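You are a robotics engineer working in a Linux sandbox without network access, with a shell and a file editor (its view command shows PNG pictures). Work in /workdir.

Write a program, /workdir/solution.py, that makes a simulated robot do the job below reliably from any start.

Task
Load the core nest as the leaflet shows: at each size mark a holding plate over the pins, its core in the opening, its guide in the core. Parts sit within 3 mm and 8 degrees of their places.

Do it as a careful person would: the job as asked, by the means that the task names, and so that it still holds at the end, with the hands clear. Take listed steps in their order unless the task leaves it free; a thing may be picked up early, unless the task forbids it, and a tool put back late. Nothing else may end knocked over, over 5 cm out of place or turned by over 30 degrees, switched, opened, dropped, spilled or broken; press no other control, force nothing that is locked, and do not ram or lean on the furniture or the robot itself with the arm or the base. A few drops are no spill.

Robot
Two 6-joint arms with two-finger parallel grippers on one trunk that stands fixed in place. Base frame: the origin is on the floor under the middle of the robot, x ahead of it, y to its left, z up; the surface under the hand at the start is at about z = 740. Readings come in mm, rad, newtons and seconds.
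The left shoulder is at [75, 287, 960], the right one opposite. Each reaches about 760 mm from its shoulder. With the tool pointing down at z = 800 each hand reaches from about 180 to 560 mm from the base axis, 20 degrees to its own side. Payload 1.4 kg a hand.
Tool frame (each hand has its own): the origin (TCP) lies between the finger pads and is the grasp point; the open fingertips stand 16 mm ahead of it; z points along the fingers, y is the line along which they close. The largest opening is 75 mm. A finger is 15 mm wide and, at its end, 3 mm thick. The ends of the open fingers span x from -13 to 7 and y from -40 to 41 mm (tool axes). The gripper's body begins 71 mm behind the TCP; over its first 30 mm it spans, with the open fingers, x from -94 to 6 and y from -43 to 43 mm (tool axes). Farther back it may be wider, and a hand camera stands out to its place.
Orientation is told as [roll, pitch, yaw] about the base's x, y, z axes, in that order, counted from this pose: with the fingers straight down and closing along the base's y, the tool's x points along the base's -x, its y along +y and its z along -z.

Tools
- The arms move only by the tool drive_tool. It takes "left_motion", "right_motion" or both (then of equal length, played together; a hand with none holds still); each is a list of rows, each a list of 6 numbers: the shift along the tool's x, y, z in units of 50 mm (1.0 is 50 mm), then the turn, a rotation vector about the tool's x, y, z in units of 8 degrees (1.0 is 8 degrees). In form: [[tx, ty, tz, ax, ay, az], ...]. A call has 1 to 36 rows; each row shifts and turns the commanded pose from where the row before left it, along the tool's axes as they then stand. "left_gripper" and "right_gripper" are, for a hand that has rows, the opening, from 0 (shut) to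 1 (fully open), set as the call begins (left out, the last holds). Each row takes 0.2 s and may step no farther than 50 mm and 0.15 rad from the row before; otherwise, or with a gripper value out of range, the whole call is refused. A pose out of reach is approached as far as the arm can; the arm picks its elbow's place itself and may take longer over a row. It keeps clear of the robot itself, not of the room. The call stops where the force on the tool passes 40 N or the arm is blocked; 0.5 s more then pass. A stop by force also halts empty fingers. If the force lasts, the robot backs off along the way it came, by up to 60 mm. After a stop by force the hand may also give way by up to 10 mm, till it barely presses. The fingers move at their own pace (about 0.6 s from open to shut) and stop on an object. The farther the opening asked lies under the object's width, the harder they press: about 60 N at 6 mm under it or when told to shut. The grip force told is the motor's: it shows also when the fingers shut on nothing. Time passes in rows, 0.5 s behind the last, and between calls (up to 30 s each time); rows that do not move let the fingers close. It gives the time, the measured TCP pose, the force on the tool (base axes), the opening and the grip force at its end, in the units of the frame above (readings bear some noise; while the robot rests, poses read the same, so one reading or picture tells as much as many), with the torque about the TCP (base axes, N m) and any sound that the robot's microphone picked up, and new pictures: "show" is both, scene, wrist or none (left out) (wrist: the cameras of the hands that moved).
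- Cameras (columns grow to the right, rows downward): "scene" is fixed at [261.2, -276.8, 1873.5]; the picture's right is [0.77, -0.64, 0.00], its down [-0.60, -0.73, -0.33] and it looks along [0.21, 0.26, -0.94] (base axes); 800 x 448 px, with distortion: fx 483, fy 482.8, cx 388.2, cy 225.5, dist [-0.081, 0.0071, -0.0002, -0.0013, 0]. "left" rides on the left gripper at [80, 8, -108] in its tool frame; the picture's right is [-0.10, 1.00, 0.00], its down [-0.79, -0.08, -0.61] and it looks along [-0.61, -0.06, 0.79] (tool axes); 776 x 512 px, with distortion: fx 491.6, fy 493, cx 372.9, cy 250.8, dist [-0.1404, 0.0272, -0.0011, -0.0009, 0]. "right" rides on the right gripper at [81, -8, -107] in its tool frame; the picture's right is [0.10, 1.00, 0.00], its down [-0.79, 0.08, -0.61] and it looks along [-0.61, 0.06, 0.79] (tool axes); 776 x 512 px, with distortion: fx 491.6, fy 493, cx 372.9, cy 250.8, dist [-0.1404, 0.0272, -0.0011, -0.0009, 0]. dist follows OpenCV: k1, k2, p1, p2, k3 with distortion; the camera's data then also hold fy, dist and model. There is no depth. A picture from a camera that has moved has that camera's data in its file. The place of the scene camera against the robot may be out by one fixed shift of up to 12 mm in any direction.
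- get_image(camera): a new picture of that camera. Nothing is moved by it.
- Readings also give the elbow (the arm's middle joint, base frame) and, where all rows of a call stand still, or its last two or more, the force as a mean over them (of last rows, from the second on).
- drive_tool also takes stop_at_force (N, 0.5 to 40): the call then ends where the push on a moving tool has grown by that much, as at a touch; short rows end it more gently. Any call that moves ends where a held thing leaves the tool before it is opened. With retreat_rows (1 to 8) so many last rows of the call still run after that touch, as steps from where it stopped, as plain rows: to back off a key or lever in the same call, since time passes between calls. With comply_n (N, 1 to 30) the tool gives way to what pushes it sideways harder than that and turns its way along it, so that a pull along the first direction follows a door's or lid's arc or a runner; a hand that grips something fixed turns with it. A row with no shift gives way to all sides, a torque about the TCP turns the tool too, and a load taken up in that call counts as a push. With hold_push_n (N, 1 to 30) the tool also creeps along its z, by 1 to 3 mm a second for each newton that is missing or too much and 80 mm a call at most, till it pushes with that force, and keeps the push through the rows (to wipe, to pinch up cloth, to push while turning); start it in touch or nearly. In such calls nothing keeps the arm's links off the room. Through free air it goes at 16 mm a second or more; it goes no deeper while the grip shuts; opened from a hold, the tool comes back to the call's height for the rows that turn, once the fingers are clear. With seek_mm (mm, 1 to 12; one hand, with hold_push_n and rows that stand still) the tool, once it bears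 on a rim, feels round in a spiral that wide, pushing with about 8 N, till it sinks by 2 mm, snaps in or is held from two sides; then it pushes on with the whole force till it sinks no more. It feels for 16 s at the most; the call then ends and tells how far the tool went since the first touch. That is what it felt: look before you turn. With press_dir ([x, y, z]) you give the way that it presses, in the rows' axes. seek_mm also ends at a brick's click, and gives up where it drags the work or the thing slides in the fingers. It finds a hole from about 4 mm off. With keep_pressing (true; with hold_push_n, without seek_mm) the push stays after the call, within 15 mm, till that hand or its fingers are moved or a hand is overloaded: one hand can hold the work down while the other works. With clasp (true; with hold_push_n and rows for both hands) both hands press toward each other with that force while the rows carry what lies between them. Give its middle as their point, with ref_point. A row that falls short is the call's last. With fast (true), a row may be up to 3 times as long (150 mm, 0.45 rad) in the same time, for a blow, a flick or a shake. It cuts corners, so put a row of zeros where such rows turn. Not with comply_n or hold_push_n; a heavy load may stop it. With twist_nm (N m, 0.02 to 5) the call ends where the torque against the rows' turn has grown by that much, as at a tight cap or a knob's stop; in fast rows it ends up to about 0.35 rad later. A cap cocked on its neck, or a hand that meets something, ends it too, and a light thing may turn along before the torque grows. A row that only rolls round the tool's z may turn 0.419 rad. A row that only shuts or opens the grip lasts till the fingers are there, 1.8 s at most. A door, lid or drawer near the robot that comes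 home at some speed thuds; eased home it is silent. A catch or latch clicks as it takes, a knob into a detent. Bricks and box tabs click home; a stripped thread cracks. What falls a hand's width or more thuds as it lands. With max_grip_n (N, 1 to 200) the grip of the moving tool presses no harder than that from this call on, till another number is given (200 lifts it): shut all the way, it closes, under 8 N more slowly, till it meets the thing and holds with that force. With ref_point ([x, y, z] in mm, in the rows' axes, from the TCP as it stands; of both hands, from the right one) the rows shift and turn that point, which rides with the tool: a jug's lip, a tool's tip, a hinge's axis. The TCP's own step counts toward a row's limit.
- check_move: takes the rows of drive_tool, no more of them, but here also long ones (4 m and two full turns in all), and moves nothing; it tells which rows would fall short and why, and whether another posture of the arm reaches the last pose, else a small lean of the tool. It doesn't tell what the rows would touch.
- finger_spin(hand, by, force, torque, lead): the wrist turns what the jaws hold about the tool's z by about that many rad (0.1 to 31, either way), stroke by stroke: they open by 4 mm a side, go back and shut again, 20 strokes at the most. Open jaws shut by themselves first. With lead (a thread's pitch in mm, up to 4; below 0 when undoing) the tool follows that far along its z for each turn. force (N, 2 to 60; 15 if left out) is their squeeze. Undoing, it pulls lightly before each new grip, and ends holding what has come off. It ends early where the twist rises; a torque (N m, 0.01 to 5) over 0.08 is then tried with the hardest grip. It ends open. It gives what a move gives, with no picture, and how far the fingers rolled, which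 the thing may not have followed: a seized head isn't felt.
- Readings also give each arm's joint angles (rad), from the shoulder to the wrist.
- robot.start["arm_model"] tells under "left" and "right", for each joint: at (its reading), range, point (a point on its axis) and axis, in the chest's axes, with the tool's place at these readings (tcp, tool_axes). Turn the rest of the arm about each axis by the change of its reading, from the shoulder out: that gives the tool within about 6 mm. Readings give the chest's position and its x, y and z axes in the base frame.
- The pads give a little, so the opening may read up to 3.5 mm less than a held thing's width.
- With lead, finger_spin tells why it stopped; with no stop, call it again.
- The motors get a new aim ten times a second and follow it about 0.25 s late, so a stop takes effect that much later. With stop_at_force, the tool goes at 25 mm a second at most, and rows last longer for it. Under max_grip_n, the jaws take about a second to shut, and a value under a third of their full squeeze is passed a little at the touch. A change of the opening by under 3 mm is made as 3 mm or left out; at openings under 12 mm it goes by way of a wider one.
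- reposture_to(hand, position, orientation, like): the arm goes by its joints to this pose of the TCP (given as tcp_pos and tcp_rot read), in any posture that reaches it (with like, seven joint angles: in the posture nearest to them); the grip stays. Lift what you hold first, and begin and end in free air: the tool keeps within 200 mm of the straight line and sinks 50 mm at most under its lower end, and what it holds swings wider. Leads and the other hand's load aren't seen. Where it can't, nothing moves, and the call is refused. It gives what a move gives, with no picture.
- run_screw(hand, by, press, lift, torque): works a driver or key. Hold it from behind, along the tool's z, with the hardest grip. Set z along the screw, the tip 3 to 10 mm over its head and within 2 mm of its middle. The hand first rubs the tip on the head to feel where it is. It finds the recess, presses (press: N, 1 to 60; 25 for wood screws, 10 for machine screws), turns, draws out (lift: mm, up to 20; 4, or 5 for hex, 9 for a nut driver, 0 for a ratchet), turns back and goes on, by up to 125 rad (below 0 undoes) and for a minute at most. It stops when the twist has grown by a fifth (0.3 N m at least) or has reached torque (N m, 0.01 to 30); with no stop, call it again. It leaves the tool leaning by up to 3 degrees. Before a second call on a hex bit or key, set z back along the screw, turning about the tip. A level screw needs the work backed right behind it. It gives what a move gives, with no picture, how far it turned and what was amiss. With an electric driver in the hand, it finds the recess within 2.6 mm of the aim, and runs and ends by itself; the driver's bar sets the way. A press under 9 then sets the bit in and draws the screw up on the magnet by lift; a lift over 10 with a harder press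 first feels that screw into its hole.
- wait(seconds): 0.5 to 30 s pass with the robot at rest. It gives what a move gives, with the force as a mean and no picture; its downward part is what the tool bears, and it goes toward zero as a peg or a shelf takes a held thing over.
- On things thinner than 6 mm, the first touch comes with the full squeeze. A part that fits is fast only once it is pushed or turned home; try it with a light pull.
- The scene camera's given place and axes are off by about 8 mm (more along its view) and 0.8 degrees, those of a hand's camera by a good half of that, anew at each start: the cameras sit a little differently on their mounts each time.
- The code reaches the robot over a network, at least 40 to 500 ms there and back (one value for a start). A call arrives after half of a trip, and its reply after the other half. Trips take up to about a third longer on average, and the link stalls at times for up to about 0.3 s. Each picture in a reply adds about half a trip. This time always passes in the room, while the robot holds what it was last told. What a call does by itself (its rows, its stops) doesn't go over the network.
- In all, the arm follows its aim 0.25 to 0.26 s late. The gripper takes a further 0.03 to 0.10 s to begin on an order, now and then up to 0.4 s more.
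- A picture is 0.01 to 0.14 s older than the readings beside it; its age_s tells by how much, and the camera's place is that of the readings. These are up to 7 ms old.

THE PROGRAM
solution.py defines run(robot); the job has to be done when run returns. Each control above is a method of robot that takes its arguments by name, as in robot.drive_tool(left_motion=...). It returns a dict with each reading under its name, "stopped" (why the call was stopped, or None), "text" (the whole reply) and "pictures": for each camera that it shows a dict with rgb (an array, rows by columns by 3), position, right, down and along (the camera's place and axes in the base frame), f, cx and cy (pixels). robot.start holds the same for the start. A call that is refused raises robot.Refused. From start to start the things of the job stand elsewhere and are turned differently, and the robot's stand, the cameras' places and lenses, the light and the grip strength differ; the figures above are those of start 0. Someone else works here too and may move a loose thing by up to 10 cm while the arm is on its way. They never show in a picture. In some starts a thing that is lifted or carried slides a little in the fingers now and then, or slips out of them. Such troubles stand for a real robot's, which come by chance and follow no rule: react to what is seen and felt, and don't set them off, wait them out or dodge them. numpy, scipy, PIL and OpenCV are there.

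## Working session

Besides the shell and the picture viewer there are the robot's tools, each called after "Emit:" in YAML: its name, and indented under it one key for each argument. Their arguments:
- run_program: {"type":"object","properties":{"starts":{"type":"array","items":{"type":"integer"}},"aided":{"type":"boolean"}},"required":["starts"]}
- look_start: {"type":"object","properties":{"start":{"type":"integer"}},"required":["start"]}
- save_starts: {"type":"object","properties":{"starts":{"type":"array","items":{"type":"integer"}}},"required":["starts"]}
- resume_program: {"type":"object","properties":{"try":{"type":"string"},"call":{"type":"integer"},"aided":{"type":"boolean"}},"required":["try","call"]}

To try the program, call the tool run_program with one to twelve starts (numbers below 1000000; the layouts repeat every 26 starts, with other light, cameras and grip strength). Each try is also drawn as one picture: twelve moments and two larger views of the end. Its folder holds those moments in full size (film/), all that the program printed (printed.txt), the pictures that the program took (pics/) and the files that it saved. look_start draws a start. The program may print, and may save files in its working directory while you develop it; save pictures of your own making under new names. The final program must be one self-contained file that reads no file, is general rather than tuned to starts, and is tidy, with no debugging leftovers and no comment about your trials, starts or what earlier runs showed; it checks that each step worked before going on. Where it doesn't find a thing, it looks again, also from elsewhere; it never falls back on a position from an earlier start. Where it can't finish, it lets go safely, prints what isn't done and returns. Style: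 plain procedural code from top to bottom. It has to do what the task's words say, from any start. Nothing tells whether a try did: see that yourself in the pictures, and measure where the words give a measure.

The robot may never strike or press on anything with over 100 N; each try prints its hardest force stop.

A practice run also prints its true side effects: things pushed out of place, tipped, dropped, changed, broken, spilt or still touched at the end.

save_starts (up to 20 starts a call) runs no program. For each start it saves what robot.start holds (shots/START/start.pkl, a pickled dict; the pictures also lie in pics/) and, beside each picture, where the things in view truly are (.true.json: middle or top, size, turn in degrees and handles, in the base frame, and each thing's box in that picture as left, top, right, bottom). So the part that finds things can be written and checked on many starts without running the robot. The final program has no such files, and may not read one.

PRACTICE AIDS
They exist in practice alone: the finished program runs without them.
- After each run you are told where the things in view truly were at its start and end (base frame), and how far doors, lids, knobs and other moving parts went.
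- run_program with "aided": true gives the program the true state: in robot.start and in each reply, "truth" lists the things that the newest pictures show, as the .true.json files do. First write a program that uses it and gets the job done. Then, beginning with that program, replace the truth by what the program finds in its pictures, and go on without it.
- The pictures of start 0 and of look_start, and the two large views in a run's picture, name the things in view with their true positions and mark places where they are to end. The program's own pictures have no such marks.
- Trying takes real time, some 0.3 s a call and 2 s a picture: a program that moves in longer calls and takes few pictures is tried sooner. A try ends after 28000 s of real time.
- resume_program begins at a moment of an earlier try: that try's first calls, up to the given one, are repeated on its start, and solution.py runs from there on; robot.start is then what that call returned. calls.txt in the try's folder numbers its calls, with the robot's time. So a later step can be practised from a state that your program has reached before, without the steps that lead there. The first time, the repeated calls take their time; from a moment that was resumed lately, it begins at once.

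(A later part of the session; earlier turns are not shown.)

```bash
cd /workdir && cat src/a_geometry.py src/b_vision.py
```

```text
"""Loads the core nest: three holding plates, then their cores, then their guides.

The hand cameras do the measuring. Edge models of the nest and the parts are fitted to the
pictures; the nest serves to calibrate both arms, and a held part is steered onto its seat by
seeing the two in one picture. Lengths are in mm, angles in rad, poses are 4 x 4 matrices.
"""
from types import SimpleNamespace

import cv2
import numpy as np
from scipy.optimize import least_squares
from scipy.spatial.transform import Rotation

DEG = np.pi / 180
HANDS = ("left", "right")
SIZES = ("small", "medium", "large")
KINDS = ("plate", "core", "guide")
NEST = ("nest", 1)  # a thing's name is (kind, size)

# The nest's origin is the middle of its top, with x from the small mark to the large one.
# A part's origin is the middle of its underside; a plate's x runs through its pin holes.
NEST_TOP = 782.0
NEST_HEIGHT = 42.0
STAND_HEIGHT = 28.0
PITCH = 126.0
PIN_X, PIN_HEIGHT = 42.0, 15.0
PLATE_RADIUS = 52.0
CORE_HALF = (21.0, 25.0, 29.0)
BORE = (10.85, 13.35, 15.85)
SLOT_END = (16.4, 19.9, 23.4)
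FLANGE = (14.0, 16.5, 19.0)
PLAY = 0.38
STEM_RADIUS = 8.0
HEIGHT = {"plate": 10.0, "core": 26.0, "guide": 44.0}
FACE_Z = {"plate": 10.0, "core": 26.0, "guide": 24.0}  # the widest face that looks up
SEAT_Z = {"plate": 0.0, "core": 0.0, "guide": 6.0}
RIM_Z = {"plate": PIN_HEIGHT, "core": 10.0, "guide": 26.0}
WEIGHT = {"plate": (5.1, 4.5, 3.8), "core": (2.4, 3.3, 4.4), "guide": (0.2, 0.2, 0.3)}  # N
TURNS = {"plate": 2, "core": 4, "guide": 24}  # ways round in which a part fits

# The gripper, in the tool frame.
DOWN = np.diag([-1.0, 1.0, -1.0])
TIP = np.array([0.5, 0.0, 16.0])
FULL_OPENING = 75.0
FINGER_Z = (-58.0, -35.0, -8.0, 16.0)
FINGER_BACK = (-90.0, -60.0, -28.0, -6.0)
FINGER_THICKNESS = (28.0, 18.5, 7.0, 2.8)


# ---------------------------------------------------------------- poses

def pose(rotation=np.eye(3), position=(0, 0, 0)):
    T = np.eye(4)
    T[:3, :3], T[:3, 3] = rotation, position
    return T


def rot(vector):
    return cv2.Rodrigues(np.asarray(vector, float))[0]


def rotvec(R):
    return Rotation.from_matrix(R).as_rotvec()


def inv(T):
    return pose(T[:3, :3].T, -T[:3, :3].T @ T[:3, 3])


def apply(T, points):
    return points @ T[:3, :3].T + T[:3, 3]


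def shift(x=0.0, y=0.0, z=0.0):
    return pose(position=(x, y, z))


def flat(position, yaw=0.0):
    return pose(rot([0, 0, yaw]), position)


def twist(x):
    """The pose with the rotation vector x[:3] and the position x[3:]."""
    return pose(rot(x[:3]), x[3:6])


def untwist(T):
    return np.r_[rotvec(T[:3, :3]), T[:3, 3]]


def yaw_of(T):
    return np.arctan2(T[1, 0] - T[0, 1], T[0, 0] + T[1, 1])


def tilt_of(T):
    return np.arccos(np.clip(T[2, 2], -1, 1))


def upright(T):
    return flat(T[:3, 3], yaw_of(T))


def is_level(T):
    return tilt_of(T) < 4 * DEG


def is_toppled(T):
    return tilt_of(T) > 45 * DEG


def settled(T):
    """A measured pose, set level if it nearly is."""
    return upright(T) if is_level(T) else T


def turned(T, angle):
    return T @ flat((0, 0, 0), angle)


def lifted(T, height):
    return shift(z=height) @ T


def wrap(angle, period=2 * np.pi):
    return (angle + period / 2) % period - period / 2


def tool_axes(yaw, lean=0.0):
    """Fingers down, then leaning ahead, then turned about the vertical."""
    return rot([0, 0, yaw]) @ rot([0, -lean, 0]) @ DOWN


def grid(*axes):
    return np.stack(np.meshgrid(*axes, indexing="ij"), -1).reshape(-1, len(axes)).astype(float)


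# ---------------------------------------------------------------- shapes
# An edge point is a row: place (3), tangent (3), direction of the darker side (3, zero if
# unknown), and a flag for the middle of a yellow line.

def edge_rows(places, tangents, darker=0.0, yellow=0.0):
    rows = np.zeros((len(places), 10))
    rows[:, :3], rows[:, 3:6], rows[:, 6:9], rows[:, 9] = places, tangents, darker, yellow
    return rows


def level_curve(places, normals, z, darker, yellow=0.0):
    """Edge points from complex places and outward normals; darker is 1 outside, -1 inside."""
    outward = np.c_[normals.real, normals.imag, np.zeros(len(places))]
    return edge_rows(np.c_[places.real, places.imag, np.full(len(places), z)],
                     np.cross([0, 0, 1], outward), darker * outward, yellow)


def arc(radius, z, angles, darker=0, x=0.0):
    normals = np.exp(1j * np.asarray(angles))
    return level_curve(x + radius * normals, normals, z, darker)


def circle(radius, z, count, darker=0, x=0.0):
    return arc(radius, z, np.arange(count) * 2 * np.pi / count, darker, x)


def rounded_square(half, radius, z, darker=0, x=0.0, yellow=0.0):
    along = np.linspace(-0.9, 0.9, 10) * (half - radius)
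    corner = np.exp(1j * (np.arange(4) + 0.5) * np.pi / 8)
    quarters = 1j ** np.arange(4)[:, None]
    places = np.r_[half + 1j * along, (half - radius) * (1 + 1j) + radius * corner] * quarters
    normals = np.r_[np.ones(10), corner] * quarters
    return level_curve(x + places.ravel(), normals.ravel(), z, darker, yellow)


def line(start, end, count, darker=0.0):
    start, end = np.array(start, float), np.array(end, float)
    places = start + (np.arange(count)[:, None] + 0.5) / count * (end - start)
    return edge_rows(places, (end - start) / np.linalg.norm(end - start), darker)


def nest_edges(eye):
    edges = []
    for side in (-1, 1):  # the top's edges count where the camera sees no side face below them
        x, y = side * 186.3, side * 59.35
        if side * eye[1] < 20:
            edges.append(line((-186, y, -0.3), (186, y, -0.3), 70, (0, -side, 0)))
        if side * eye[0] < 150:
            edges.append(line((x, -58, -0.3), (x, 58, -0.3), 8, (-side, 0, 0)))
    for size in range(3):
        x = (size - 1) * PITCH
        edges.append(rounded_square(CORE_HALF[size] - 0.6, 7.8, 0.4, x=x, yellow=1))
        for z, side in ((-4.6, 1), (-27.2, -1)):
            edges.append(circle(4, 13.3, 24, 1, x + side * PIN_X))
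            if eye[1] < -80:  # the size mark on the front
                end = x + 42.4 * side
                edges += [line((x - 42, -60.8, z), (x + 42, -60.8, z), 7, (0, 0, side)),
                          line((end, -60.8, -5), (end, -60.8, -27), 4, (side, 0, 0))]
    return edges


def plate_edges(size):
    half = CORE_HALF[size] + PLAY
    return [circle(PLATE_RADIUS, 10, 72, 1), rounded_square(half, 8.9, 10, -1),
            circle(4.3, 10, 10, -1, PIN_X), circle(4.3, 10, 10, -1, -PIN_X),
            circle(PLATE_RADIUS, 0, 48, -1)]


def flanks(centre, radius, eye, low, high, count):
    """The two lines in which a camera sees an upright cylinder end, by their complex normals."""
    toward = eye[0] + 1j * eye[1] - centre
    graze = np.arccos(min(1.0, radius / (abs(toward) + 1e-6)))
    normals = np.exp(1j * (np.angle(toward) + np.array([-graze, graze])))
    return [(normal, line((place.real, place.imag, low), (place.real, place.imag, high), count))
            for normal, place in zip(normals, centre + radius * normals)]


def core_edges(size, eye):
    half, teeth = CORE_HALF[size], np.arange(12) * 30 * DEG
    face = 26 if eye[2] > 13 else 0
    edges = [rounded_square(half, 8.5, face, 0 if sees_side(eye) else 1)]
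    if abs(eye[2] - face) > 0.12 * np.hypot(*eye[:2]):
        edges += [arc(BORE[size], face, np.r_[teeth - 0.1, teeth + 0.1], -1),
                  arc(SLOT_END[size], face, teeth + 15 * DEG, -1)]
        for side in (-1, 1):
            outward = np.exp(1j * (teeth + (15 + 7 * side) * DEG))
            edges.append(level_curve((SLOT_END[size] - 2) * outward, 1j * outward, face, -side))
    edges.append(rounded_square(half, 8.5, 26 - face, -1))
    if sees_side(eye):
        for corner in (1 + 1j) * 1j ** np.arange(4):
            edges += [flank for normal, flank in flanks((half - 8.5) * corner, 8.5, eye, 1, 25, 10)
                      if abs(np.angle(normal / corner)) < 45 * DEG]
    return edges


def guide_edges(size, eye):
    body, angles = BORE[size] - PLAY, np.arange(48) * 7.5 * DEG
    across = eye[0] * np.cos(angles) + eye[1] * np.sin(angles)

    def rim(radius, z, below, above):
        """A corner of the profile, between normals at these slopes, where it is an outline."""
        shows = [(across - radius) * np.cos(slope * DEG) + (eye[2] - z) * np.sin(slope * DEG) > 0
                 for slope in (below, above)]
        return arc(radius, z, angles[shows[0] != shows[1]])

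    edges = [rim(body - 2, 0, -90, -45), rim(body, 2, -45, 0), circle(FLANGE[size], 23.5, 48)]
    if sees_side(eye):
        edges += [rim(FLANGE[size], 20.3, -90, 0), rim(STEM_RADIUS, 42.5, 0, 45)[::2],
                  rim(6.5, 44, 45, 90)[::2]]
    else:
        far = np.arctan2(eye[1], eye[0]) + np.linspace(2.4, 3.9, 6)
        edges.append(arc(6.5, 44, angles[::2] if np.linalg.norm(eye) < 250 else far))
    return edges + [flank for _, flank in flanks(0, body, eye, 3, 19, 9)
                    + flanks(0, STEM_RADIUS, eye, 26, 42, 6)]


def sees_side(eye):
    return eye[2] - 20 < 0.6 * np.hypot(*eye[:2])


def edges_of(name, eye):
    """The edge points of a thing for a camera at eye, all in the thing's own frame."""
    kind, size = name
    if kind == "plate":
        return np.vstack(plate_edges(size))
    if kind == "core":
        return np.vstack(core_edges(size, eye))
    if kind == "guide":
        return np.vstack(guide_edges(size, eye))
    return np.vstack(nest_edges(eye))


def grip_width(name):
    kind, size = name
    wall = PLATE_RADIUS - CORE_HALF[size] - PLAY
    return {"plate": wall, "core": 2 * CORE_HALF[size], "guide": 2 * STEM_RADIUS}[kind]


def finger_edges(opening):
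    """The outline of the two fingers' ends as their own camera sees it."""
    edges = []
    for side in (-1, 1):
        y, inward = side * opening / 2, (0, -side, 0)
        edges += [line((6.8, y + side * 2.8, 15), (6.5, y + side * 6.6, -5), 12, inward),
                  line((6.2, y + side * 7.5, -10), (5.8, y + side * 16.1, -30), 10, inward),
                  line((6.5, y + side * 0.3, 16), (6.5, y + side * 1.5, 16), 4, (0, 0, -1)),
                  line((-7.0, y, 14), (-26.1, y, -10), 14, (0, side, 0)),
                  line((4.0, y, 16), (-4.7, y, 16), 4, (0, side, 0))]
    return np.vstack(edges)


def prism(outline_distance, z, low, high):
    vertical = np.maximum(low - z, z - high)
    inside = np.minimum(np.maximum(outline_distance, vertical), 0)
    return inside + np.hypot(np.maximum(outline_distance, 0), np.maximum(vertical, 0))


def box_distance(x, y, half_x, half_y, radius=0.0):
    return prism(np.abs(x) - half_x + radius, y, radius - half_y, half_y - radius) - radius


def distance_to(name, points):
    """The distance of points from a thing (negative inside), in the thing's own frame."""
    kind, size = name
    x, y, z = np.moveaxis(points, -1, 0)
    radial, half = np.hypot(x, y), CORE_HALF[size]
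    if kind == "plate":
        opening = box_distance(x, y, half + PLAY, half + PLAY, 8.9)
        return prism(np.maximum(radial - PLATE_RADIUS, -opening), z, 0, 10)
    if kind == "core":
        return prism(np.maximum(box_distance(x, y, half, half, 8.5), BORE[size] - radial), z, 0, 26)
    if kind == "guide":
        return np.min([prism(radial - BORE[size] + PLAY + np.clip(2 - z, 0, 2), z, 0, 20),
                       prism(radial - FLANGE[size], z, 20, 23.5),
                       prism(radial - STEM_RADIUS, z, 20, 43)], axis=0)
    pin = np.abs(np.abs(x) - PITCH * (np.abs(x) > PITCH / 2)) - PIN_X
    return np.min([prism(box_distance(x, y, 186.5, 60), z, -30, 0),
                   prism(box_distance(x, y, 214, 66), z, -NEST_HEIGHT, -30),
                   prism(np.hypot(pin, y) - 4, z, 0, PIN_HEIGHT)], axis=0)


def inside_gripper(points, opening, margin):
    x, y, z = np.moveaxis(points, -1, 0)
    beyond = np.abs(y) - opening / 2
    finger = ((z < 16 + margin) & (z > -58) & (x < 6.5 + margin) & (beyond > -margin)
              & (x > np.interp(z, FINGER_Z, FINGER_BACK) - margin)
              & (beyond < np.interp(z, FINGER_Z, FINGER_THICKNESS) + margin))
    return finger | ((z < -53) & (x < 9) & (x > -94) & (np.abs(y) < 70))


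def gripper_points(opening):
    """Points spread over the fingers, the body, the wrist and the camera."""
    z, across, out, side = grid(np.linspace(-58, 16, 16), np.linspace(0, 1, 5), (0, 1), (-1, 1)).T
    thickness = np.interp(z, FINGER_Z, FINGER_THICKNESS)
    fingers = np.c_[6.5 + across * (np.interp(z, FINGER_Z, FINGER_BACK) - 6.5),
                    side * (opening / 2 + out * thickness), z]
    half = max(45.0, opening / 2 + 28)
    body = grid(np.linspace(-94, 8, 6), np.linspace(-half, half, 7), (-60, -80, -100))
    wrist = grid((-85, -44, -3), (-40, 0, 40), (-130, -170, -210))
    camera = grid((30, 50, 68, 80, 94), (-20, 0, 20), (-120, -96))
    return np.vstack([fingers, body, wrist, camera])


def part_points(name):
    """Points spread over a part's outside."""
    kind, size = name
    if kind == "core":
        rings = [rounded_square(CORE_HALF[size], 8.5, z)[::2] for z in (0, 26)]
    elif kind == "plate":
        rings = [circle(PLATE_RADIUS, z, 24) for z in (0, 10)]
    else:
        rings = [circle(radius, z, 16) for radius, z in (
            (BORE[size] - 2, 0), (BORE[size], 2), (FLANGE[size], 22), (STEM_RADIUS, 44))]
    return np.vstack(rings)[:, :3]


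# ---------------------------------------------------------------- pictures

EDGE_CONTRAST = 0.035  # the weakest edge that counts, as a share of the picture's brightness
QUALITY = {"nest": 0.5, "plate": 0.56, "core": 0.6, "guide": 0.52}  # the least that counts as seen
RESTING = np.array([0.7 * DEG, 0.7 * DEG, 20 * DEG, 20, 20, 3])  # how far a fit may stray
SLANTED = np.array([1.5 * DEG, 1.5 * DEG, 1.5 * DEG, 8, 8, 8])
LOOSE = np.array([6 * DEG, 6 * DEG, 20 * DEG, 30, 30, 20])


def make_view(picture, tool, mount, opening):
    """A picture made ready for fitting, with the poses of its tool and its camera."""
    rgb = picture["rgb"].astype(np.float32)
    rgb = cv2.GaussianBlur(rgb / np.percentile(rgb[::4, ::4], 80), (0, 0), 0.8)
    yellow = cv2.GaussianBlur(rgb[..., 0] + rgb[..., 1] - 2 * rgb[..., 2], (0, 0), 0.7)
    yellow = cv2.morphologyEx(yellow, cv2.MORPH_TOPHAT, np.ones((13, 13), np.uint8))
    return SimpleNamespace(picture=picture, rgb=rgb, yellow=yellow, fields={}, tool=tool,
                           camera=tool @ mount, opening=opening)


def project(view, points):
    p = view.picture
    local = apply(inv(view.camera), points)
    depth = np.maximum(local[..., 2], 1e-3)
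    x, y = np.clip(local[..., 0] / depth, -1.5, 1.5), np.clip(local[..., 1] / depth, -1.5, 1.5)
    k1, k2, p1, p2, k3 = p["dist"]
    r2 = x * x + y * y
    scale = 1 + r2 * (k1 + r2 * (k2 + r2 * k3))
    return np.stack([p["cx"] + p["f"] * (x * scale + 2 * p1 * x * y + p2 * (r2 + 2 * x * x)),
                     p["cy"] + p["fy"] * (y * scale + p1 * (r2 + 2 * y * y) + 2 * p2 * x * y)], -1)


def on_plane(view, pixels, z):
    """Where the rays through these pixels meet the level z."""
    p = view.picture
    matrix = np.array([[p["f"], 0, p["cx"]], [0, p["fy"], p["cy"]], [0, 0, 1]])
    rays = cv2.undistortPoints(pixels.reshape(-1, 1, 2), matrix, np.array(p["dist"]))[:, 0]
    rays = np.c_[rays, np.ones(len(rays))] @ view.camera[:3, :3].T
    eye = view.camera[:3, 3]
    return eye + rays * ((z - eye[2]) / np.minimum(rays[:, 2:], -1e-3))


def sample(image, pixels):
    pixels = pixels.astype(np.float32)
    pieces = np.array_split(pixels, len(pixels) // 30000 + 1)
    return np.concatenate([cv2.remap(image, piece, None, cv2.INTER_LINEAR) for piece in pieces])


def in_frame(view, pixels, border=6):
    rows, columns = view.yellow.shape
    return ((pixels > border) & (pixels < (columns - border, rows - border))).all(-1)


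def visible_edges(view, name, T, things, most=1000):
    """The edge points of a thing at T that neither it, the gripper nor other things hide."""
    eye = view.camera[:3, 3]
    edges = edges_of(name, apply(inv(T), eye))
    edges = edges[::len(edges) // most + 1]
    if is_toppled(T):  # its faces are lit otherwise, so either side of an edge may be the darker
        edges[:, 6:9] = 0
    edges = edges[in_frame(view, project(view, apply(T, edges[:, :3])))]
    places = apply(T, edges[:, :3])[:, None]
    rays = eye - places
    length = np.linalg.norm(rays, axis=2, keepdims=True)
    near_eye = eye - rays / length * np.minimum(np.arange(60, 220, 2.0)[:, None], length)
    hidden = inside_gripper(apply(inv(view.tool), near_eye), view.opening, 1.2).any(1)
    near_place = places + rays / length * np.geomspace(1.5, 130, 36)[:, None]
    hidden |= (distance_to(name, apply(inv(T), near_place)) < -0.2).any(1)
    for other, where in things.items():
        if other != name and (other == NEST or np.linalg.norm(where[:3, 3] - T[:3, 3]) < 330):
            slack = -2.5 if other == NEST and name[0] != "nest" else 0.3
            hidden |= (distance_to(other, apply(inv(where), near_place)) < slack).any(1)
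    return edges[~hidden]


def image_normals(view, places, tangents):
    pixels = project(view, places)
    along = project(view, places + 0.05 * tangents) - pixels
    normals = np.stack([along[..., 1], -along[..., 0]], -1)
    return pixels, normals / (np.linalg.norm(normals, axis=-1, keepdims=True) + 1e-12)


def measure_edges(view, T, edges, reach):
    """For each edge point: its pixel, its normal, how far off an edge is, whether there is one."""
    places = apply(T, edges[:, :3])
    pixels, normals = image_normals(view, places, edges[:, 3:6] @ T[:3, :3].T)
    darker = project(view, places + 0.05 * edges[:, 6:9] @ T[:3, :3].T) - pixels
    darker = np.sign((darker * normals).sum(1))[:, None]
    steps = np.arange(-reach - 4, reach + 4.1, 0.5)
    across = pixels[:, None] + steps[:, None] * normals[:, None]
    along = (normals[:, ::-1] * (-1, 1))[:, None]
    colour = sum(sample(view.rgb, across + k * along) for k in (-1.5, 0, 1.5)) / 3
    change = colour[:, 5:-9] - colour[:, 9:-5]
    strength = np.sqrt((change ** 2).mean(2))
    strength *= darker * change.mean(2) > -0.5 * strength
    yellow = cv2.GaussianBlur(sample(view.yellow, across), (15, 1), 3.5)[:, 7:-7] / 4
    strength = np.where(edges[:, 9:] > 0, yellow, strength)
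    before, here, after = strength[:, :-2], strength[:, 1:-1], strength[:, 2:]
    peak = (here >= before) & (here > after) & (here > EDGE_CONTRAST) & (before * after > 0)
    offsets = steps[8:-8] + 0.25 * (before - after) / np.minimum(before - 2 * here + after, -1e-9)
    merit = np.log(np.clip(here, 1e-3, 6 * EDGE_CONTRAST)) - np.abs(steps[8:-8]) / reach
    best = np.arange(len(edges)), np.where(peak, merit, -np.inf).argmax(1)
    return pixels, normals, np.where(peak[best], offsets[best], 0), peak[best]


def fit_edges(view, edges, T, prior, spread, reaches):
    """Moves T till its edges lie on the picture's. Gives it and the share of edges that do."""
    stiffness = np.diag(1 / spread ** 2)
    for reach in reaches:
        pixels, normals, offsets, found = measure_edges(view, T, edges, reach)
        slopes = np.stack([((project(view, apply(T @ twist(d), edges[:, :3])) - pixels)
                            * normals).sum(1) * 1e4 for d in np.eye(6) * 1e-4], 1)
        strayed, step = untwist(inv(prior) @ T), np.zeros(6)
        for scale in np.array([1.0, 0.6, 0.4, 0.3, 0.25, 0.25]) * reach:
            weights = found / (1 + ((offsets - slopes @ step) / scale) ** 2) ** 2
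            weighted = slopes.T * weights / (0.3 * reach) ** 2
            step = np.linalg.solve(weighted @ slopes + stiffness,
                                   weighted @ offsets - stiffness @ strayed)
        T = T @ twist(step)
    return T, np.mean(found & (np.abs(offsets - slopes @ step) < 0.7))


def fit_thing(view, name, T, things, spread=RESTING, reach=8):
    """Fits a thing from the pose T on. Its support is the edges found less those missed."""
    prior, quality = T, 0.0
    if name[0] == "guide":  # it is round, so its yaw stays as it is
        spread = spread * (1, 1, 1e-3, 1, 1, 1)
    for reaches in ((reach, 0.6 * reach, 4), (3, 2, 2)):
        edges = visible_edges(view, name, T, things)
        if len(edges) >= 25:
            T, quality = fit_edges(view, edges, T, prior, spread, np.round(reaches))
    seen = quality >= QUALITY[name[0]] and quality * len(edges) >= (18 if name == NEST else 26)
    return SimpleNamespace(pose=T, quality=quality, count=len(edges), seen=seen,
                           support=(2 * quality - 1) * len(edges))


def fit_loose(view, name, T, things, spread, reach=8):
    """Fits a loose part. Only its pin holes tell a plate from one turned by a quarter."""
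    fits = [fit_thing(view, name, T, things, spread, reach=reach)]
    if name[0] == "plate" and fits[0].seen:
        fits.append(fit_thing(view, name, turned(fits[0].pose, 90 * DEG), things, spread, reach=4))
    return max(fits, key=lambda fit: fit.support)


def direction_field(view, yellow, blur):
    """For each pixel, the direction of the edges around it, as a vector of twice their angle."""
    if (yellow, blur) not in view.fields:
        image = view.yellow[..., None] / 4 if yellow else view.rgb
        dy, dx = np.gradient(image, axis=(0, 1))
        xx, xy, yy = (cv2.GaussianBlur(product.mean(2), (0, 0), 1.0)
                      for product in (dx * dx, dx * dy, dy * dy))
        field = np.dstack([xx - yy, 2 * xy]) / (xx + yy + (0.6 * EDGE_CONTRAST) ** 2)[..., None]
        field = cv2.GaussianBlur(field, (0, 0), blur)
        if blur > 3:  # in a wide search, a few strong edges must not outweigh many weak ones
            field /= np.hypot(np.linalg.norm(field, axis=2, keepdims=True), 0.07)
        view.fields[yellow, blur] = field
    return view.fields[yellow, blur]


def agreement(view, edges, T, shifts, blur):
    """How well the picture's edges agree with a thing's, for each shift of the pose T."""
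    places = apply(T, edges[:, :3]) + shifts[:, None]
    pixels, normals = image_normals(view, places, edges[:, 3:6] @ T[:3, :3].T)
    field = sample(direction_field(view, False, blur), pixels)
    if edges[:, 9].any():
        yellow = sample(direction_field(view, True, blur), pixels)
        field = np.where(edges[:, 9:] > 0, yellow, field / 3)
    nx, ny = normals[..., 0], normals[..., 1]
    return (field[..., 0] * (nx * nx - ny * ny) + field[..., 1] * 2 * nx * ny).mean(1)


def matches(view, name, poses, shifts, things, blur=2.0, most=120):
    """Each of these poses, shifted to where a thing agrees best with the picture; best first."""
    found = []
    for T in poses:
        edges = visible_edges(view, name, T, things, most)
        scores = agreement(view, edges, T, shifts, blur) if len(edges) >= 10 else np.full(1, -1.0)
        found.append((scores.max(), shift(*shifts[scores.argmax()]) @ T if len(scores) > 1 else T))
    return [T for _, T in sorted(found, key=lambda match: -match[0])]


def best_match(view, name, poses, shifts, things, blur=2.0):
    return matches(view, name, poses, shifts, things, blur)[0]


def level_shifts(span, step):
    steps = np.arange(-span, span + 0.1, step)
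    return grid(steps, steps, [0])


def likeness(view, name, places):
    """How much the picture at these places looks like the middle of a part's top face."""
    def ring(image, radius, percentile):
        pixels = project(view, places[:, None] + circle(radius, 0, 12)[:, :3])
        return np.log(np.percentile(sample(image, pixels), percentile, axis=1) + 0.05)

    kind, size = name
    if kind == "plate":
        return agreement(view, circle(PLATE_RADIUS, 0, 20), pose(), places, 2.0)
    if kind == "guide":  # it is brighter and redder than the table around it
        warmth = view.rgb[..., 0] ** 2 / (view.rgb[..., 1] + 0.05)
        warmer = ring(warmth, 0.75 * FLANGE[size], 50) - ring(warmth, 2 * FLANGE[size], 40) > 0.22
        return warmer * agreement(view, circle(FLANGE[size], 0, 20), pose(), places, 2.0)
    grey = view.rgb.mean(2)
    return (ring(grey, (SLOT_END[size] + CORE_HALF[size]) / 2, 20)
            - ring(grey, 0.65 * BORE[size], 80))


def likely_spots(view, name, z, count):
    """The likeliest places for a part that stands on the level z."""
    height = FACE_Z[name[0]]
    rows, columns = (np.arange(0, n, 3) for n in view.yellow.shape)
    places = on_plane(view, grid(rows, columns)[:, ::-1].copy(), z + height)
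    near = np.linalg.norm(places - view.camera[:3, 3], axis=1) < 620
    scores = np.zeros(len(places), np.float32)
    if near.any():
        scores[near] = likeness(view, name, places[near])
    image = scores.reshape(len(rows), len(columns))
    peaks = np.flatnonzero((image == cv2.dilate(image, np.ones((9, 9)))) & (image > 0.1))
    return places[peaks[np.argsort(-scores[peaks])[:count]]] - (0, 0, height)


def fit_upright(view, name, place, things):
    """Fits a part that stands near this place, turned any way."""
    kind = name[0]
    yaws = [0.0] if kind == "guide" else np.arange(0, 2 * np.pi / TURNS[kind], 7.5 * DEG)
    others = {other: T for other, T in things.items()
              if other == NEST or np.linalg.norm(T[:2, 3] - place[:2]) > 15 or other[0] != kind}
    T = best_match(view, name, [flat(place, yaw) for yaw in yaws], level_shifts(4.5, 1.5), {})
    return fit_loose(view, name, T, others, RESTING, 6)
```

```bash
cd /workdir && cat src/c_arm.py src/d_room.py
```

```text
# ---------------------------------------------------------------- arms

JOINTS = [0, 1, 3, 4, 5, 6]
FRICTION = np.array([2.2, 13.5, 5, 5, 4.5, 4.3]) * 1e-3  # how far each joint trails its command
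STIFFNESS = np.array([80, 80, 80, 10, 10, 10]) * 1e3  # N mm / rad
LEAST_ELBOW = 0.45
SHOULDER = (75.0, 287.0)
SHUT_GRIPPER = gripper_points(0)
ROW_UNITS = np.array([8 * DEG] * 3 + [50.0] * 3)
STILL = [[0.0] * 6] * 3
EASING = (0.45, 0.15, 0.0)  # how much of a move's last step is left after each of its last rows


class Mishap(Exception):
    """A move was refused, was stopped or fell short, or the held part has left the fingers."""


def nearest_rotation(columns):
    u, _, vt = np.linalg.svd(np.array(columns, float).T)
    return u @ vt


def about(axis, point, angle):
    R = rot(axis * angle)
    return pose(R, point - R @ point)


def angle_about(axis, start, end):
    sine = np.linalg.det([axis, start, end])
    return np.arctan2(sine, start @ end - (start @ axis) * (end @ axis))


def read_pose(reply, hand):
    turn = Rotation.from_euler("xyz", reply[hand + "_tcp_rot"]).as_matrix()
    return pose(turn @ DOWN, reply[hand + "_tcp_pos"])


def make_arm(robot, hand):
    start, model = robot.start, robot.start["arm_model"][hand]
    at, limits, points, axes = (np.array(model[key], float)[JOINTS]
                                for key in ("at", "range", "point", "axis"))
    axes /= np.linalg.norm(axes, axis=1, keepdims=True)
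    points += start["chest position"]
    points[4] = points[5] + axes[5] * ((points[4] - points[5]) @ axes[5])  # the wrist's centre
    tool = pose(nearest_rotation(model["tool_axes"]), np.add(model["tcp"], start["chest position"]))
    picture = start["pictures"][hand]
    camera = pose(nearest_rotation([picture[key] for key in ("right", "down", "along")]),
                  picture["position"])
    arm = SimpleNamespace(robot=robot, hand=hand, at=at, limits=limits, points=points, axes=axes,
                          tool=tool, mount=inv(read_pose(start, hand)) @ camera,
                          errors=np.zeros(14), sightings=[], held=None, in_hand=None,
                          pressing=0.0, upset=False, keep_off=np.full(2, np.inf))
    take_readings(arm, start)
    arm.command = arm.joints
    return arm


def forward(arm, joints):
    """The tool's pose, as the robot would read it, at these joint angles."""
    T = np.eye(4)
    for axis, point, angle in zip(arm.axes, arm.points, joints - arm.at):
        T = T @ about(axis, point, angle)
    return T @ arm.tool


def inverse(arm, T, least_elbow=0.0):
    """The joint angles for a pose; for one too far out, those of the nearest with its axes."""
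    up, pitch, _, _, side, roll = arm.axes
    foot, shoulder, elbow, wrist, centre, _ = arm.points
    move = T @ inv(arm.tool)
    swing = angle_about(up, centre - foot, apply(move, centre) - foot)
    move = about(up, foot, -swing) @ move
    along = move[:3, :3] @ roll
    square = angle_about(side, roll, pitch)
    sway = square - np.sign(square) * np.arccos(np.clip(pitch @ along, -1, 1))
    slope = angle_about(pitch, rot(side * sway) @ roll, along)
    spin = roll @ rotvec(rot(-side * sway) @ rot(-pitch * slope) @ move[:3, :3])
    target = apply(move, centre) - rot(pitch * slope) @ (centre - wrist) - shoulder
    upper, fore = elbow - shoulder, wrist - elbow
    cosine = (target @ target - upper @ upper - fore @ fore) / 2
    cosine /= np.linalg.norm(upper) * np.linalg.norm(fore)
    bend = np.arccos(np.clip(cosine, -1, 1)) - angle_about(pitch, upper, fore)
    bend = max(bend, least_elbow - arm.at[2])
    lift = angle_about(pitch, upper + rot(pitch * bend) @ fore, target)
    return wrap(arm.at + (swing, lift, bend, slope - lift - bend, sway, spin))


def corrections(errors):
    """An arm's errors as the pose of its base, its joints' offsets and the pose of its tool."""
    return flat(errors[:3], errors[3]), np.r_[0, errors[4:8], 0], twist(errors[8:])


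def tool_pose(arm, joints=None, errors=None):
    """Where the tool truly is."""
    base, offsets, end = corrections(arm.errors if errors is None else errors)
    return base @ forward(arm, (arm.joints if joints is None else joints) + offsets) @ end


def joints_for(arm, T):
    """The joint angles that bring the tool truly to T."""
    base, offsets, end = corrections(arm.errors)
    return inverse(arm, inv(base) @ T @ inv(end), LEAST_ELBOW + offsets[2]) - offsets


def body_clearance(points):
    """How far these points stay from the robot's trunk and shoulders."""
    x, y, z = points.T
    shoulders = np.hypot(x - SHOULDER[0], np.abs(y) - SHOULDER[1]) - 55
    return np.minimum(np.maximum(x - 175, z - 930), np.maximum(shoulders, z - 1100)).min()


def strain(arm, T):
    """How near to its joints' limits a pose brings an arm; infinite if it is out of reach."""
    joints = joints_for(arm, T)
    room = np.minimum(joints - arm.limits[:, 0], arm.limits[:, 1] - joints)
    room[2] = min(room[2], joints[2] - LEAST_ELBOW - 0.3)
    if (room.min() < 0.06 or np.linalg.norm(T[:2, 3] - arm.keep_off) < 240
            or body_clearance(apply(forward(arm, joints), SHUT_GRIPPER)) < 5):
        return np.inf
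    return np.sum(1 / (room + 0.3))


def take_readings(arm, reply):
    arm.reply = reply
    arm.joints = inverse(arm, read_pose(reply, arm.hand))
    arm.opening = reply[arm.hand + "_width"]


def sag(arm, joints):
    """How far each joint gives under the held part's weight, or as the fingertips press down."""
    point, load = TIP, -arm.pressing
    if arm.held:
        kind, size = arm.held
        point, load = arm.in_hand[:3, 3], WEIGHT[kind][size]
    heights = np.array([apply(forward(arm, joints + step), point)[2]
                        for step in np.eye(7, 6) * 1e-3])
    return load * (heights[:6] - heights[6]) / 1e-3 / STIFFNESS


def push_of(arm):
    """How far the command lies below the tool, beyond what the load accounts for."""
    return (forward(arm, arm.joints) - forward(arm, arm.command - sag(arm, arm.joints)))[2, 3]


def rows_along(here, poses):
    """The rows of drive_tool that lead the commanded pose from here through these poses."""
    rows = []
    for T in poses:
        step = np.round(untwist(inv(here) @ T) / ROW_UNITS, 3)
        rows.append(np.roll(step, 3).tolist())
        here = here @ twist(step * ROW_UNITS)
    return rows


def rows_through(arm, commands, pace):
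    """The rows that lead through these joint angles and ease into the last."""
    most = pace * np.array([0.07, 0.07, 0.07, 26.0, 26.0, 26.0])
    steps = [commands[0]]
    for start, end in zip(commands, commands[1:]):
        poses = [forward(arm, joints) for joints in np.linspace(start, end, 5)]
        longest = max(np.abs(untwist(inv(a) @ b) / most).max() for a, b in zip(poses, poses[1:]))
        count = max(4 * longest, np.abs(end - start).max() / (0.08 * pace))
        steps += list(np.linspace(start, end, int(count + 0.999) + 1)[1:])
    before, last = steps[max(len(steps) - 2, 0)], steps[-1]
    steps = steps[:max(len(steps) - 1, 1)] + [last + share * (before - last) for share in EASING]
    return rows_along(forward(arm, steps[0]), [forward(arm, joints) for joints in steps[1:]])


def is_holding(arm, name):
    return -4 < arm.opening - grip_width(name) < 2


def expect(arm, all_well):
    if not all_well:
        arm.upset = True
        raise Mishap


def play(arm, rows, opening=None):
    """Sends rows to an arm, and checks that they ran and that it still has what it held."""
    orders = {}
    if opening is not None:
        orders[arm.hand + "_gripper"] = float(np.clip(opening / FULL_OPENING, 0, 1))
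    for first in range(0, len(rows), 36):
        orders[arm.hand + "_motion"] = rows[first:first + 36]
        try:
            take_readings(arm, arm.robot.drive_tool(**orders))
            stopped = arm.reply["stopped"] or "out of reach" in arm.reply["text"]
        except arm.robot.Refused:
            stopped = True
        if stopped:
            arm.command = arm.joints
        expect(arm, not stopped and (not arm.held or is_holding(arm, arm.held)))


def drive(arm, path, opening=None, pace=1.0):
    """Moves an arm through these joint angles, leading each joint by its friction and its load."""
    commands, here = [arm.command], arm.joints
    lead = np.clip(arm.command - sag(arm, here) - here, -FRICTION - 0.015, FRICTION + 0.015)
    for joints in np.clip(path, arm.limits[:, 0] + 0.05, arm.limits[:, 1] - 0.05):
        heading = np.sign(joints - here) * (np.abs(joints - here) > 1e-3)
        known = heading * lead if len(path) == 1 else 0  # a short step keeps the lag that it finds
        lead = np.where(heading, heading * np.maximum(known, FRICTION), lead)
        if np.abs(here + lead + sag(arm, here) - commands[-1]).max() > 1e-3:
            commands.append(here + lead + sag(arm, here))
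        commands.append(joints + lead + sag(arm, joints))
        here = joints
    commands[1:] = np.clip(commands[1:], arm.limits[:, 0] + 0.03, arm.limits[:, 1] - 0.03)
    arm.command = commands[-1]
    play(arm, rows_through(arm, commands, pace), opening)
    expect(arm, np.linalg.norm((forward(arm, here) - forward(arm, arm.joints))[:3, 3]) < 28)


def nudge(arm, change, count=1):
    """Applies a small change of pose to the command, with no lead, so many times over."""
    here, step = forward(arm, arm.command), inv(tool_pose(arm)) @ change @ tool_pose(arm)
    poses = [here @ np.linalg.matrix_power(step, k + 1) for k in range(count)]
    arm.command = inverse(arm, poses[-1])
    play(arm, rows_along(here, poses))


def relax(arm):
    """Takes all the push out of an arm."""
    rows, arm.command = rows_through(arm, [arm.command, arm.joints], 0.5), arm.joints
    play(arm, rows)


def set_fingers(arm, opening):
    play(arm, STILL, opening)


def command_afresh(arm):
    """Tells the arm outright where to be, so that the rows that follow start from a known pose."""
    command = arm.joints + sag(arm, arm.joints)
    T = forward(arm, command)
    turn = Rotation.from_matrix(T[:3, :3] @ DOWN).as_euler("xyz")
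    try:
        reply = arm.robot.reposture_to(hand=arm.hand, position=T[:3, 3].tolist(),
                                       orientation=turn.tolist(),
                                       like=arm.reply[arm.hand + "_joint angles"])
    except arm.robot.Refused:
        return
    take_readings(arm, reply)
    arm.command = command


# ---------------------------------------------------------------- getting about

TABLE = NEST_TOP - NEST_HEIGHT
TRAVEL_LEVEL = TABLE + 56  # above the guides and the plates on their stand


def carried_points(arm, opening):
    """Points over the gripper and what it holds, in the tool frame."""
    points = [gripper_points(opening)]
    if arm.held:
        points.append(apply(arm.in_hand, part_points(arm.held)))
    return np.vstack(points)


def clearance(job, points, spared=()):
    """How far these points stay from the robot, the leaflet, the wall and the known things."""
    gaps = [body_clearance(points) + 10]
    if NEST in job.things:
        ahead, aside, up = (points - job.things[NEST][:3, 3]).T
        gaps.append(np.maximum(105 + 0.4 * up - ahead, np.abs(aside - 75) - 270).min())
        gaps.append(570 - aside.max())
    gaps += [distance_to(name, apply(inv(T), points)).min()
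             for name, T in job.things.items() if name not in spared]
    return min(gaps)


def straight(arm, start, end):
    """The joint angles along a straight line between two poses."""
    step = untwist(inv(start) @ end)
    count = int(np.linalg.norm(step[3:]) / 14) + 1
    return [joints_for(arm, start @ twist(step * share))
            for share in np.linspace(0, 1, count + 1)[1:]]


def move_to(arm, goal, within=np.inf, pace=0.4):
    """Moves the tool straight to a pose, and again till it is within this distance of it."""
    for _ in range(5):
        drive(arm, straight(arm, tool_pose(arm), goal), pace=pace)
        if np.linalg.norm(tool_pose(arm)[:3, 3] - goal[:3, 3]) < within:
            return True
    return False


def travel(job, arm, goal, opening=None):
    """Brings the tool to a pose in free air, before or over whatever lies between."""
    start = tool_pose(arm)
    points = carried_points(arm, arm.opening if opening is None else max(opening, arm.opening))
    for level, detour in grid(TRAVEL_LEVEL + np.arange(0, 160, 15), (0, 50, 100)):
        first, last = (lifted(T, max(0, level - apply(T, points)[:, 2].min()))
                       for T in (start, goal))
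        corners = [joints_for(arm, first), joints_for(arm, last)]
        middle = shift(x=-detour) @ tool_pose(arm, np.mean(corners, 0))
        if detour and np.isfinite(strain(arm, middle)):
            corners.insert(1, joints_for(arm, middle))
        across = np.vstack([np.linspace(a, b, 15) for a, b in zip(corners, corners[1:])])
        swept = np.vstack([apply(tool_pose(arm, joints), points) for joints in across[1:-1]])
        if swept[:, 2].min() > TRAVEL_LEVEL - 3 and clearance(job, swept, [arm.held]) > 18:
            break
    drive(arm, straight(arm, start, first) + corners[1:] + straight(arm, last, goal), opening)


def park(job, arm):
    """Puts a hand high up at its own side, and has the other hand keep off that place."""
    middle, aside = (job.things[NEST][1, 3], 450) if NEST in job.things else (0, 380)
    place = np.array([270, middle + np.sign(arm.points[0, 1]) * aside, 960])
    job.arms[arm.hand == "left"].keep_off = place[:2]
    travel(job, arm, pose(DOWN, place))


def take_turn(job, arm):
    """Moves the other arm out of the way."""
    if job.working not in (None, arm):
        park(job, job.working)
    job.working = arm


def look(arm):
    """What the hand's camera sees once the arm has come to rest."""
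    for _ in range(6):
        before = tool_pose(arm)
        take_readings(arm, arm.robot.wait(seconds=0.5))
        if np.linalg.norm((tool_pose(arm) - before)[:3, 3]) < 0.4:
            break
    picture = arm.robot.get_image(camera=arm.hand)["pictures"][arm.hand]
    return make_view(picture, tool_pose(arm), arm.mount, arm.opening)


def lookout(job, arm, place, distance, yaw, lean):
    """The pose from which the camera sees a place past the fingers, if the arm can get there."""
    axes = tool_axes(yaw, lean)
    T = pose(axes, place - axes @ (arm.mount[:3, 3] + distance * np.array([-0.44, 0, 0.9])))
    points = apply(T, SHUT_GRIPPER)
    clear = points[:, 2].min() > TRAVEL_LEVEL + 20 and clearance(job, points) > 25
    return T if clear and np.isfinite(strain(arm, T)) else None


def look_at(job, arm, place, distance, turn=0.0):
    """Takes a picture of a place from as steeply above as the arm can; None if it cannot."""
    toward = place - arm.points[0]
    for lean in np.array([0, 8, -8, 16, -16, 24, 32, 40, -24, -32, -40]) * DEG:
        T = lookout(job, arm, place, distance, np.arctan2(toward[1], toward[0]) + turn, lean)
        if T is not None:
            take_turn(job, arm)
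            travel(job, arm, T, 0)
            return look(arm)
    return None


# ---------------------------------------------------------------- calibration

ERROR_SPREAD = np.r_[40, 40, 6, 8 * DEG, [2.5 * DEG] * 4, [3 * DEG] * 3, [6] * 3]
SIGHTING_SPREAD = np.r_[[0.25 * DEG] * 3, [0.8] * 3]


def find_fingers(arm, picture):
    """Where the camera truly sits, judged by the open fingers, and how well they fit."""
    view, edges = make_view(picture, pose(), arm.mount, FULL_OPENING), finger_edges(FULL_OPENING)
    pixels, normals = image_normals(view, edges[:, :3], edges[:, 3:6])
    darker = project(view, edges[:, :3] + 0.05 * edges[:, 6:9]) - pixels
    inward = 3 * normals * np.sign((darker * normals).sum(1, keepdims=True))
    shifts = grid(*[np.arange(-16, 16.1, 1.25)] * 3)
    pixels = project(view, edges[:, :3] + shifts[:, None])
    brightness = np.log(view.rgb.max(2) + 0.04)
    contrast = sample(brightness, pixels - inward) - sample(brightness, pixels + inward)
    T = shift(*shifts[np.clip(contrast, -0.3, 0.3).mean(1).argmax()])
    T, quality = fit_edges(view, edges, T, T, np.array([1e-4] * 3 + [3] * 3), (4, 3, 2))
    return inv(T) @ arm.mount, quality


def calibrate_camera(job, arm):
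    """Parks the arm and fixes its camera's place by the better of two pictures."""
    pictures = [arm.robot.start["pictures"][arm.hand]]
    command_afresh(arm)
    park(job, arm)
    pictures.append(look(arm).picture)
    arm.mount = max((find_fingers(arm, picture) for picture in pictures), key=lambda f: f[1])[0]
    return True


def find_nest(view, near, span):
    """Fits the nest within this span of a pose; None if it is not there."""
    turns = [turned(near, yaw) for yaw in np.arange(-15, 16, 3) * DEG]
    T = best_match(view, NEST, turns, level_shifts(span, 5), {}, blur=4.0)
    fit = fit_thing(view, NEST, T, {}, LOOSE, reach=18)
    fit = fit_thing(view, NEST, fit.pose, {}, LOOSE, reach=5)
    return fit.pose if fit.quality > 0.75 and fit.count > 100 else None


def add_sighting(job, arm, view, seen):
    """Refits the arm's errors to its sightings of the nest, and drops those that disagree."""
    def gaps(errors):
        return [untwist(inv(job.things[NEST]) @ tool_pose(arm, joints, errors) @ nest)
                for joints, nest in arm.sightings] / SIGHTING_SPREAD

    def misfit(errors):
        return np.r_[gaps(errors).ravel(), errors / ERROR_SPREAD]

    arm.sightings.append((arm.joints, inv(view.tool) @ seen))
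    while True:
        arm.errors = least_squares(misfit, arm.errors, x_scale=ERROR_SPREAD, loss="soft_l1").x
        distances = np.linalg.norm(gaps(arm.errors), axis=1)
        if len(distances) < 5 or distances.max() < 8:
            return
        del arm.sightings[distances.argmax()]


def search_nest(job):
    """Looks over the middle of the table till the nest is found."""
    for x, y in ((510, 0), (510, 150), (510, -150), (420, 60), (600, -60), (510, 300), (510, -300)):
        for arm in sorted(job.arms, key=lambda arm: abs(arm.points[0, 1] - y)):
            place = np.array([x, y, NEST_TOP])
            view = look_at(job, arm, place, 330, np.arctan2(arm.points[0, 1] - y, 700))
            seen = view and find_nest(view, flat(place, -90 * DEG), 130)
            if seen is not None:
                job.things[NEST] = flat((*seen[:2, 3], NEST_TOP), yaw_of(seen))
                for each in job.arms:
                    park(job, each)
                job.working = None
                return True
    return False


def calibrate_arm(job, arm):
    """Views the nest from postures that differ widely, and so learns the arm's errors."""
    nest = job.things[NEST]
    toward = nest[:3, 3] - arm.points[0]
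    facing = np.arctan2(toward[1], toward[0]) / 2
    poses = [lookout(job, arm, apply(nest, np.array([x, 0, 0])), distance, facing + turn, lean)
             for x, distance, turn, lean in grid((-50, 50), (320, 250, 190),
                                                 (0, -35 * DEG, 35 * DEG), (0, 0.2, 0.4, 0.55))]
    poses = [T for T in poses if T is not None]
    postures = np.array([joints_for(arm, T) for T in poses]) * (1, 1, 1, 1, 1, 0.5)
    novelty = np.full(len(poses), np.inf)
    take_turn(job, arm)
    for _ in range(min(12, len(poses))):
        chosen = novelty.argmax()
        novelty = np.minimum(novelty, np.linalg.norm(postures - postures[chosen], axis=1))
        travel(job, arm, poses[chosen], 0)
        view = look(arm)
        seen = find_nest(view, nest, 25 if arm.sightings else 75)
        if seen is not None:
            add_sighting(job, arm, view, seen)
        if len(arm.sightings) >= 6:
            break
    return len(arm.sightings) >= 3
```

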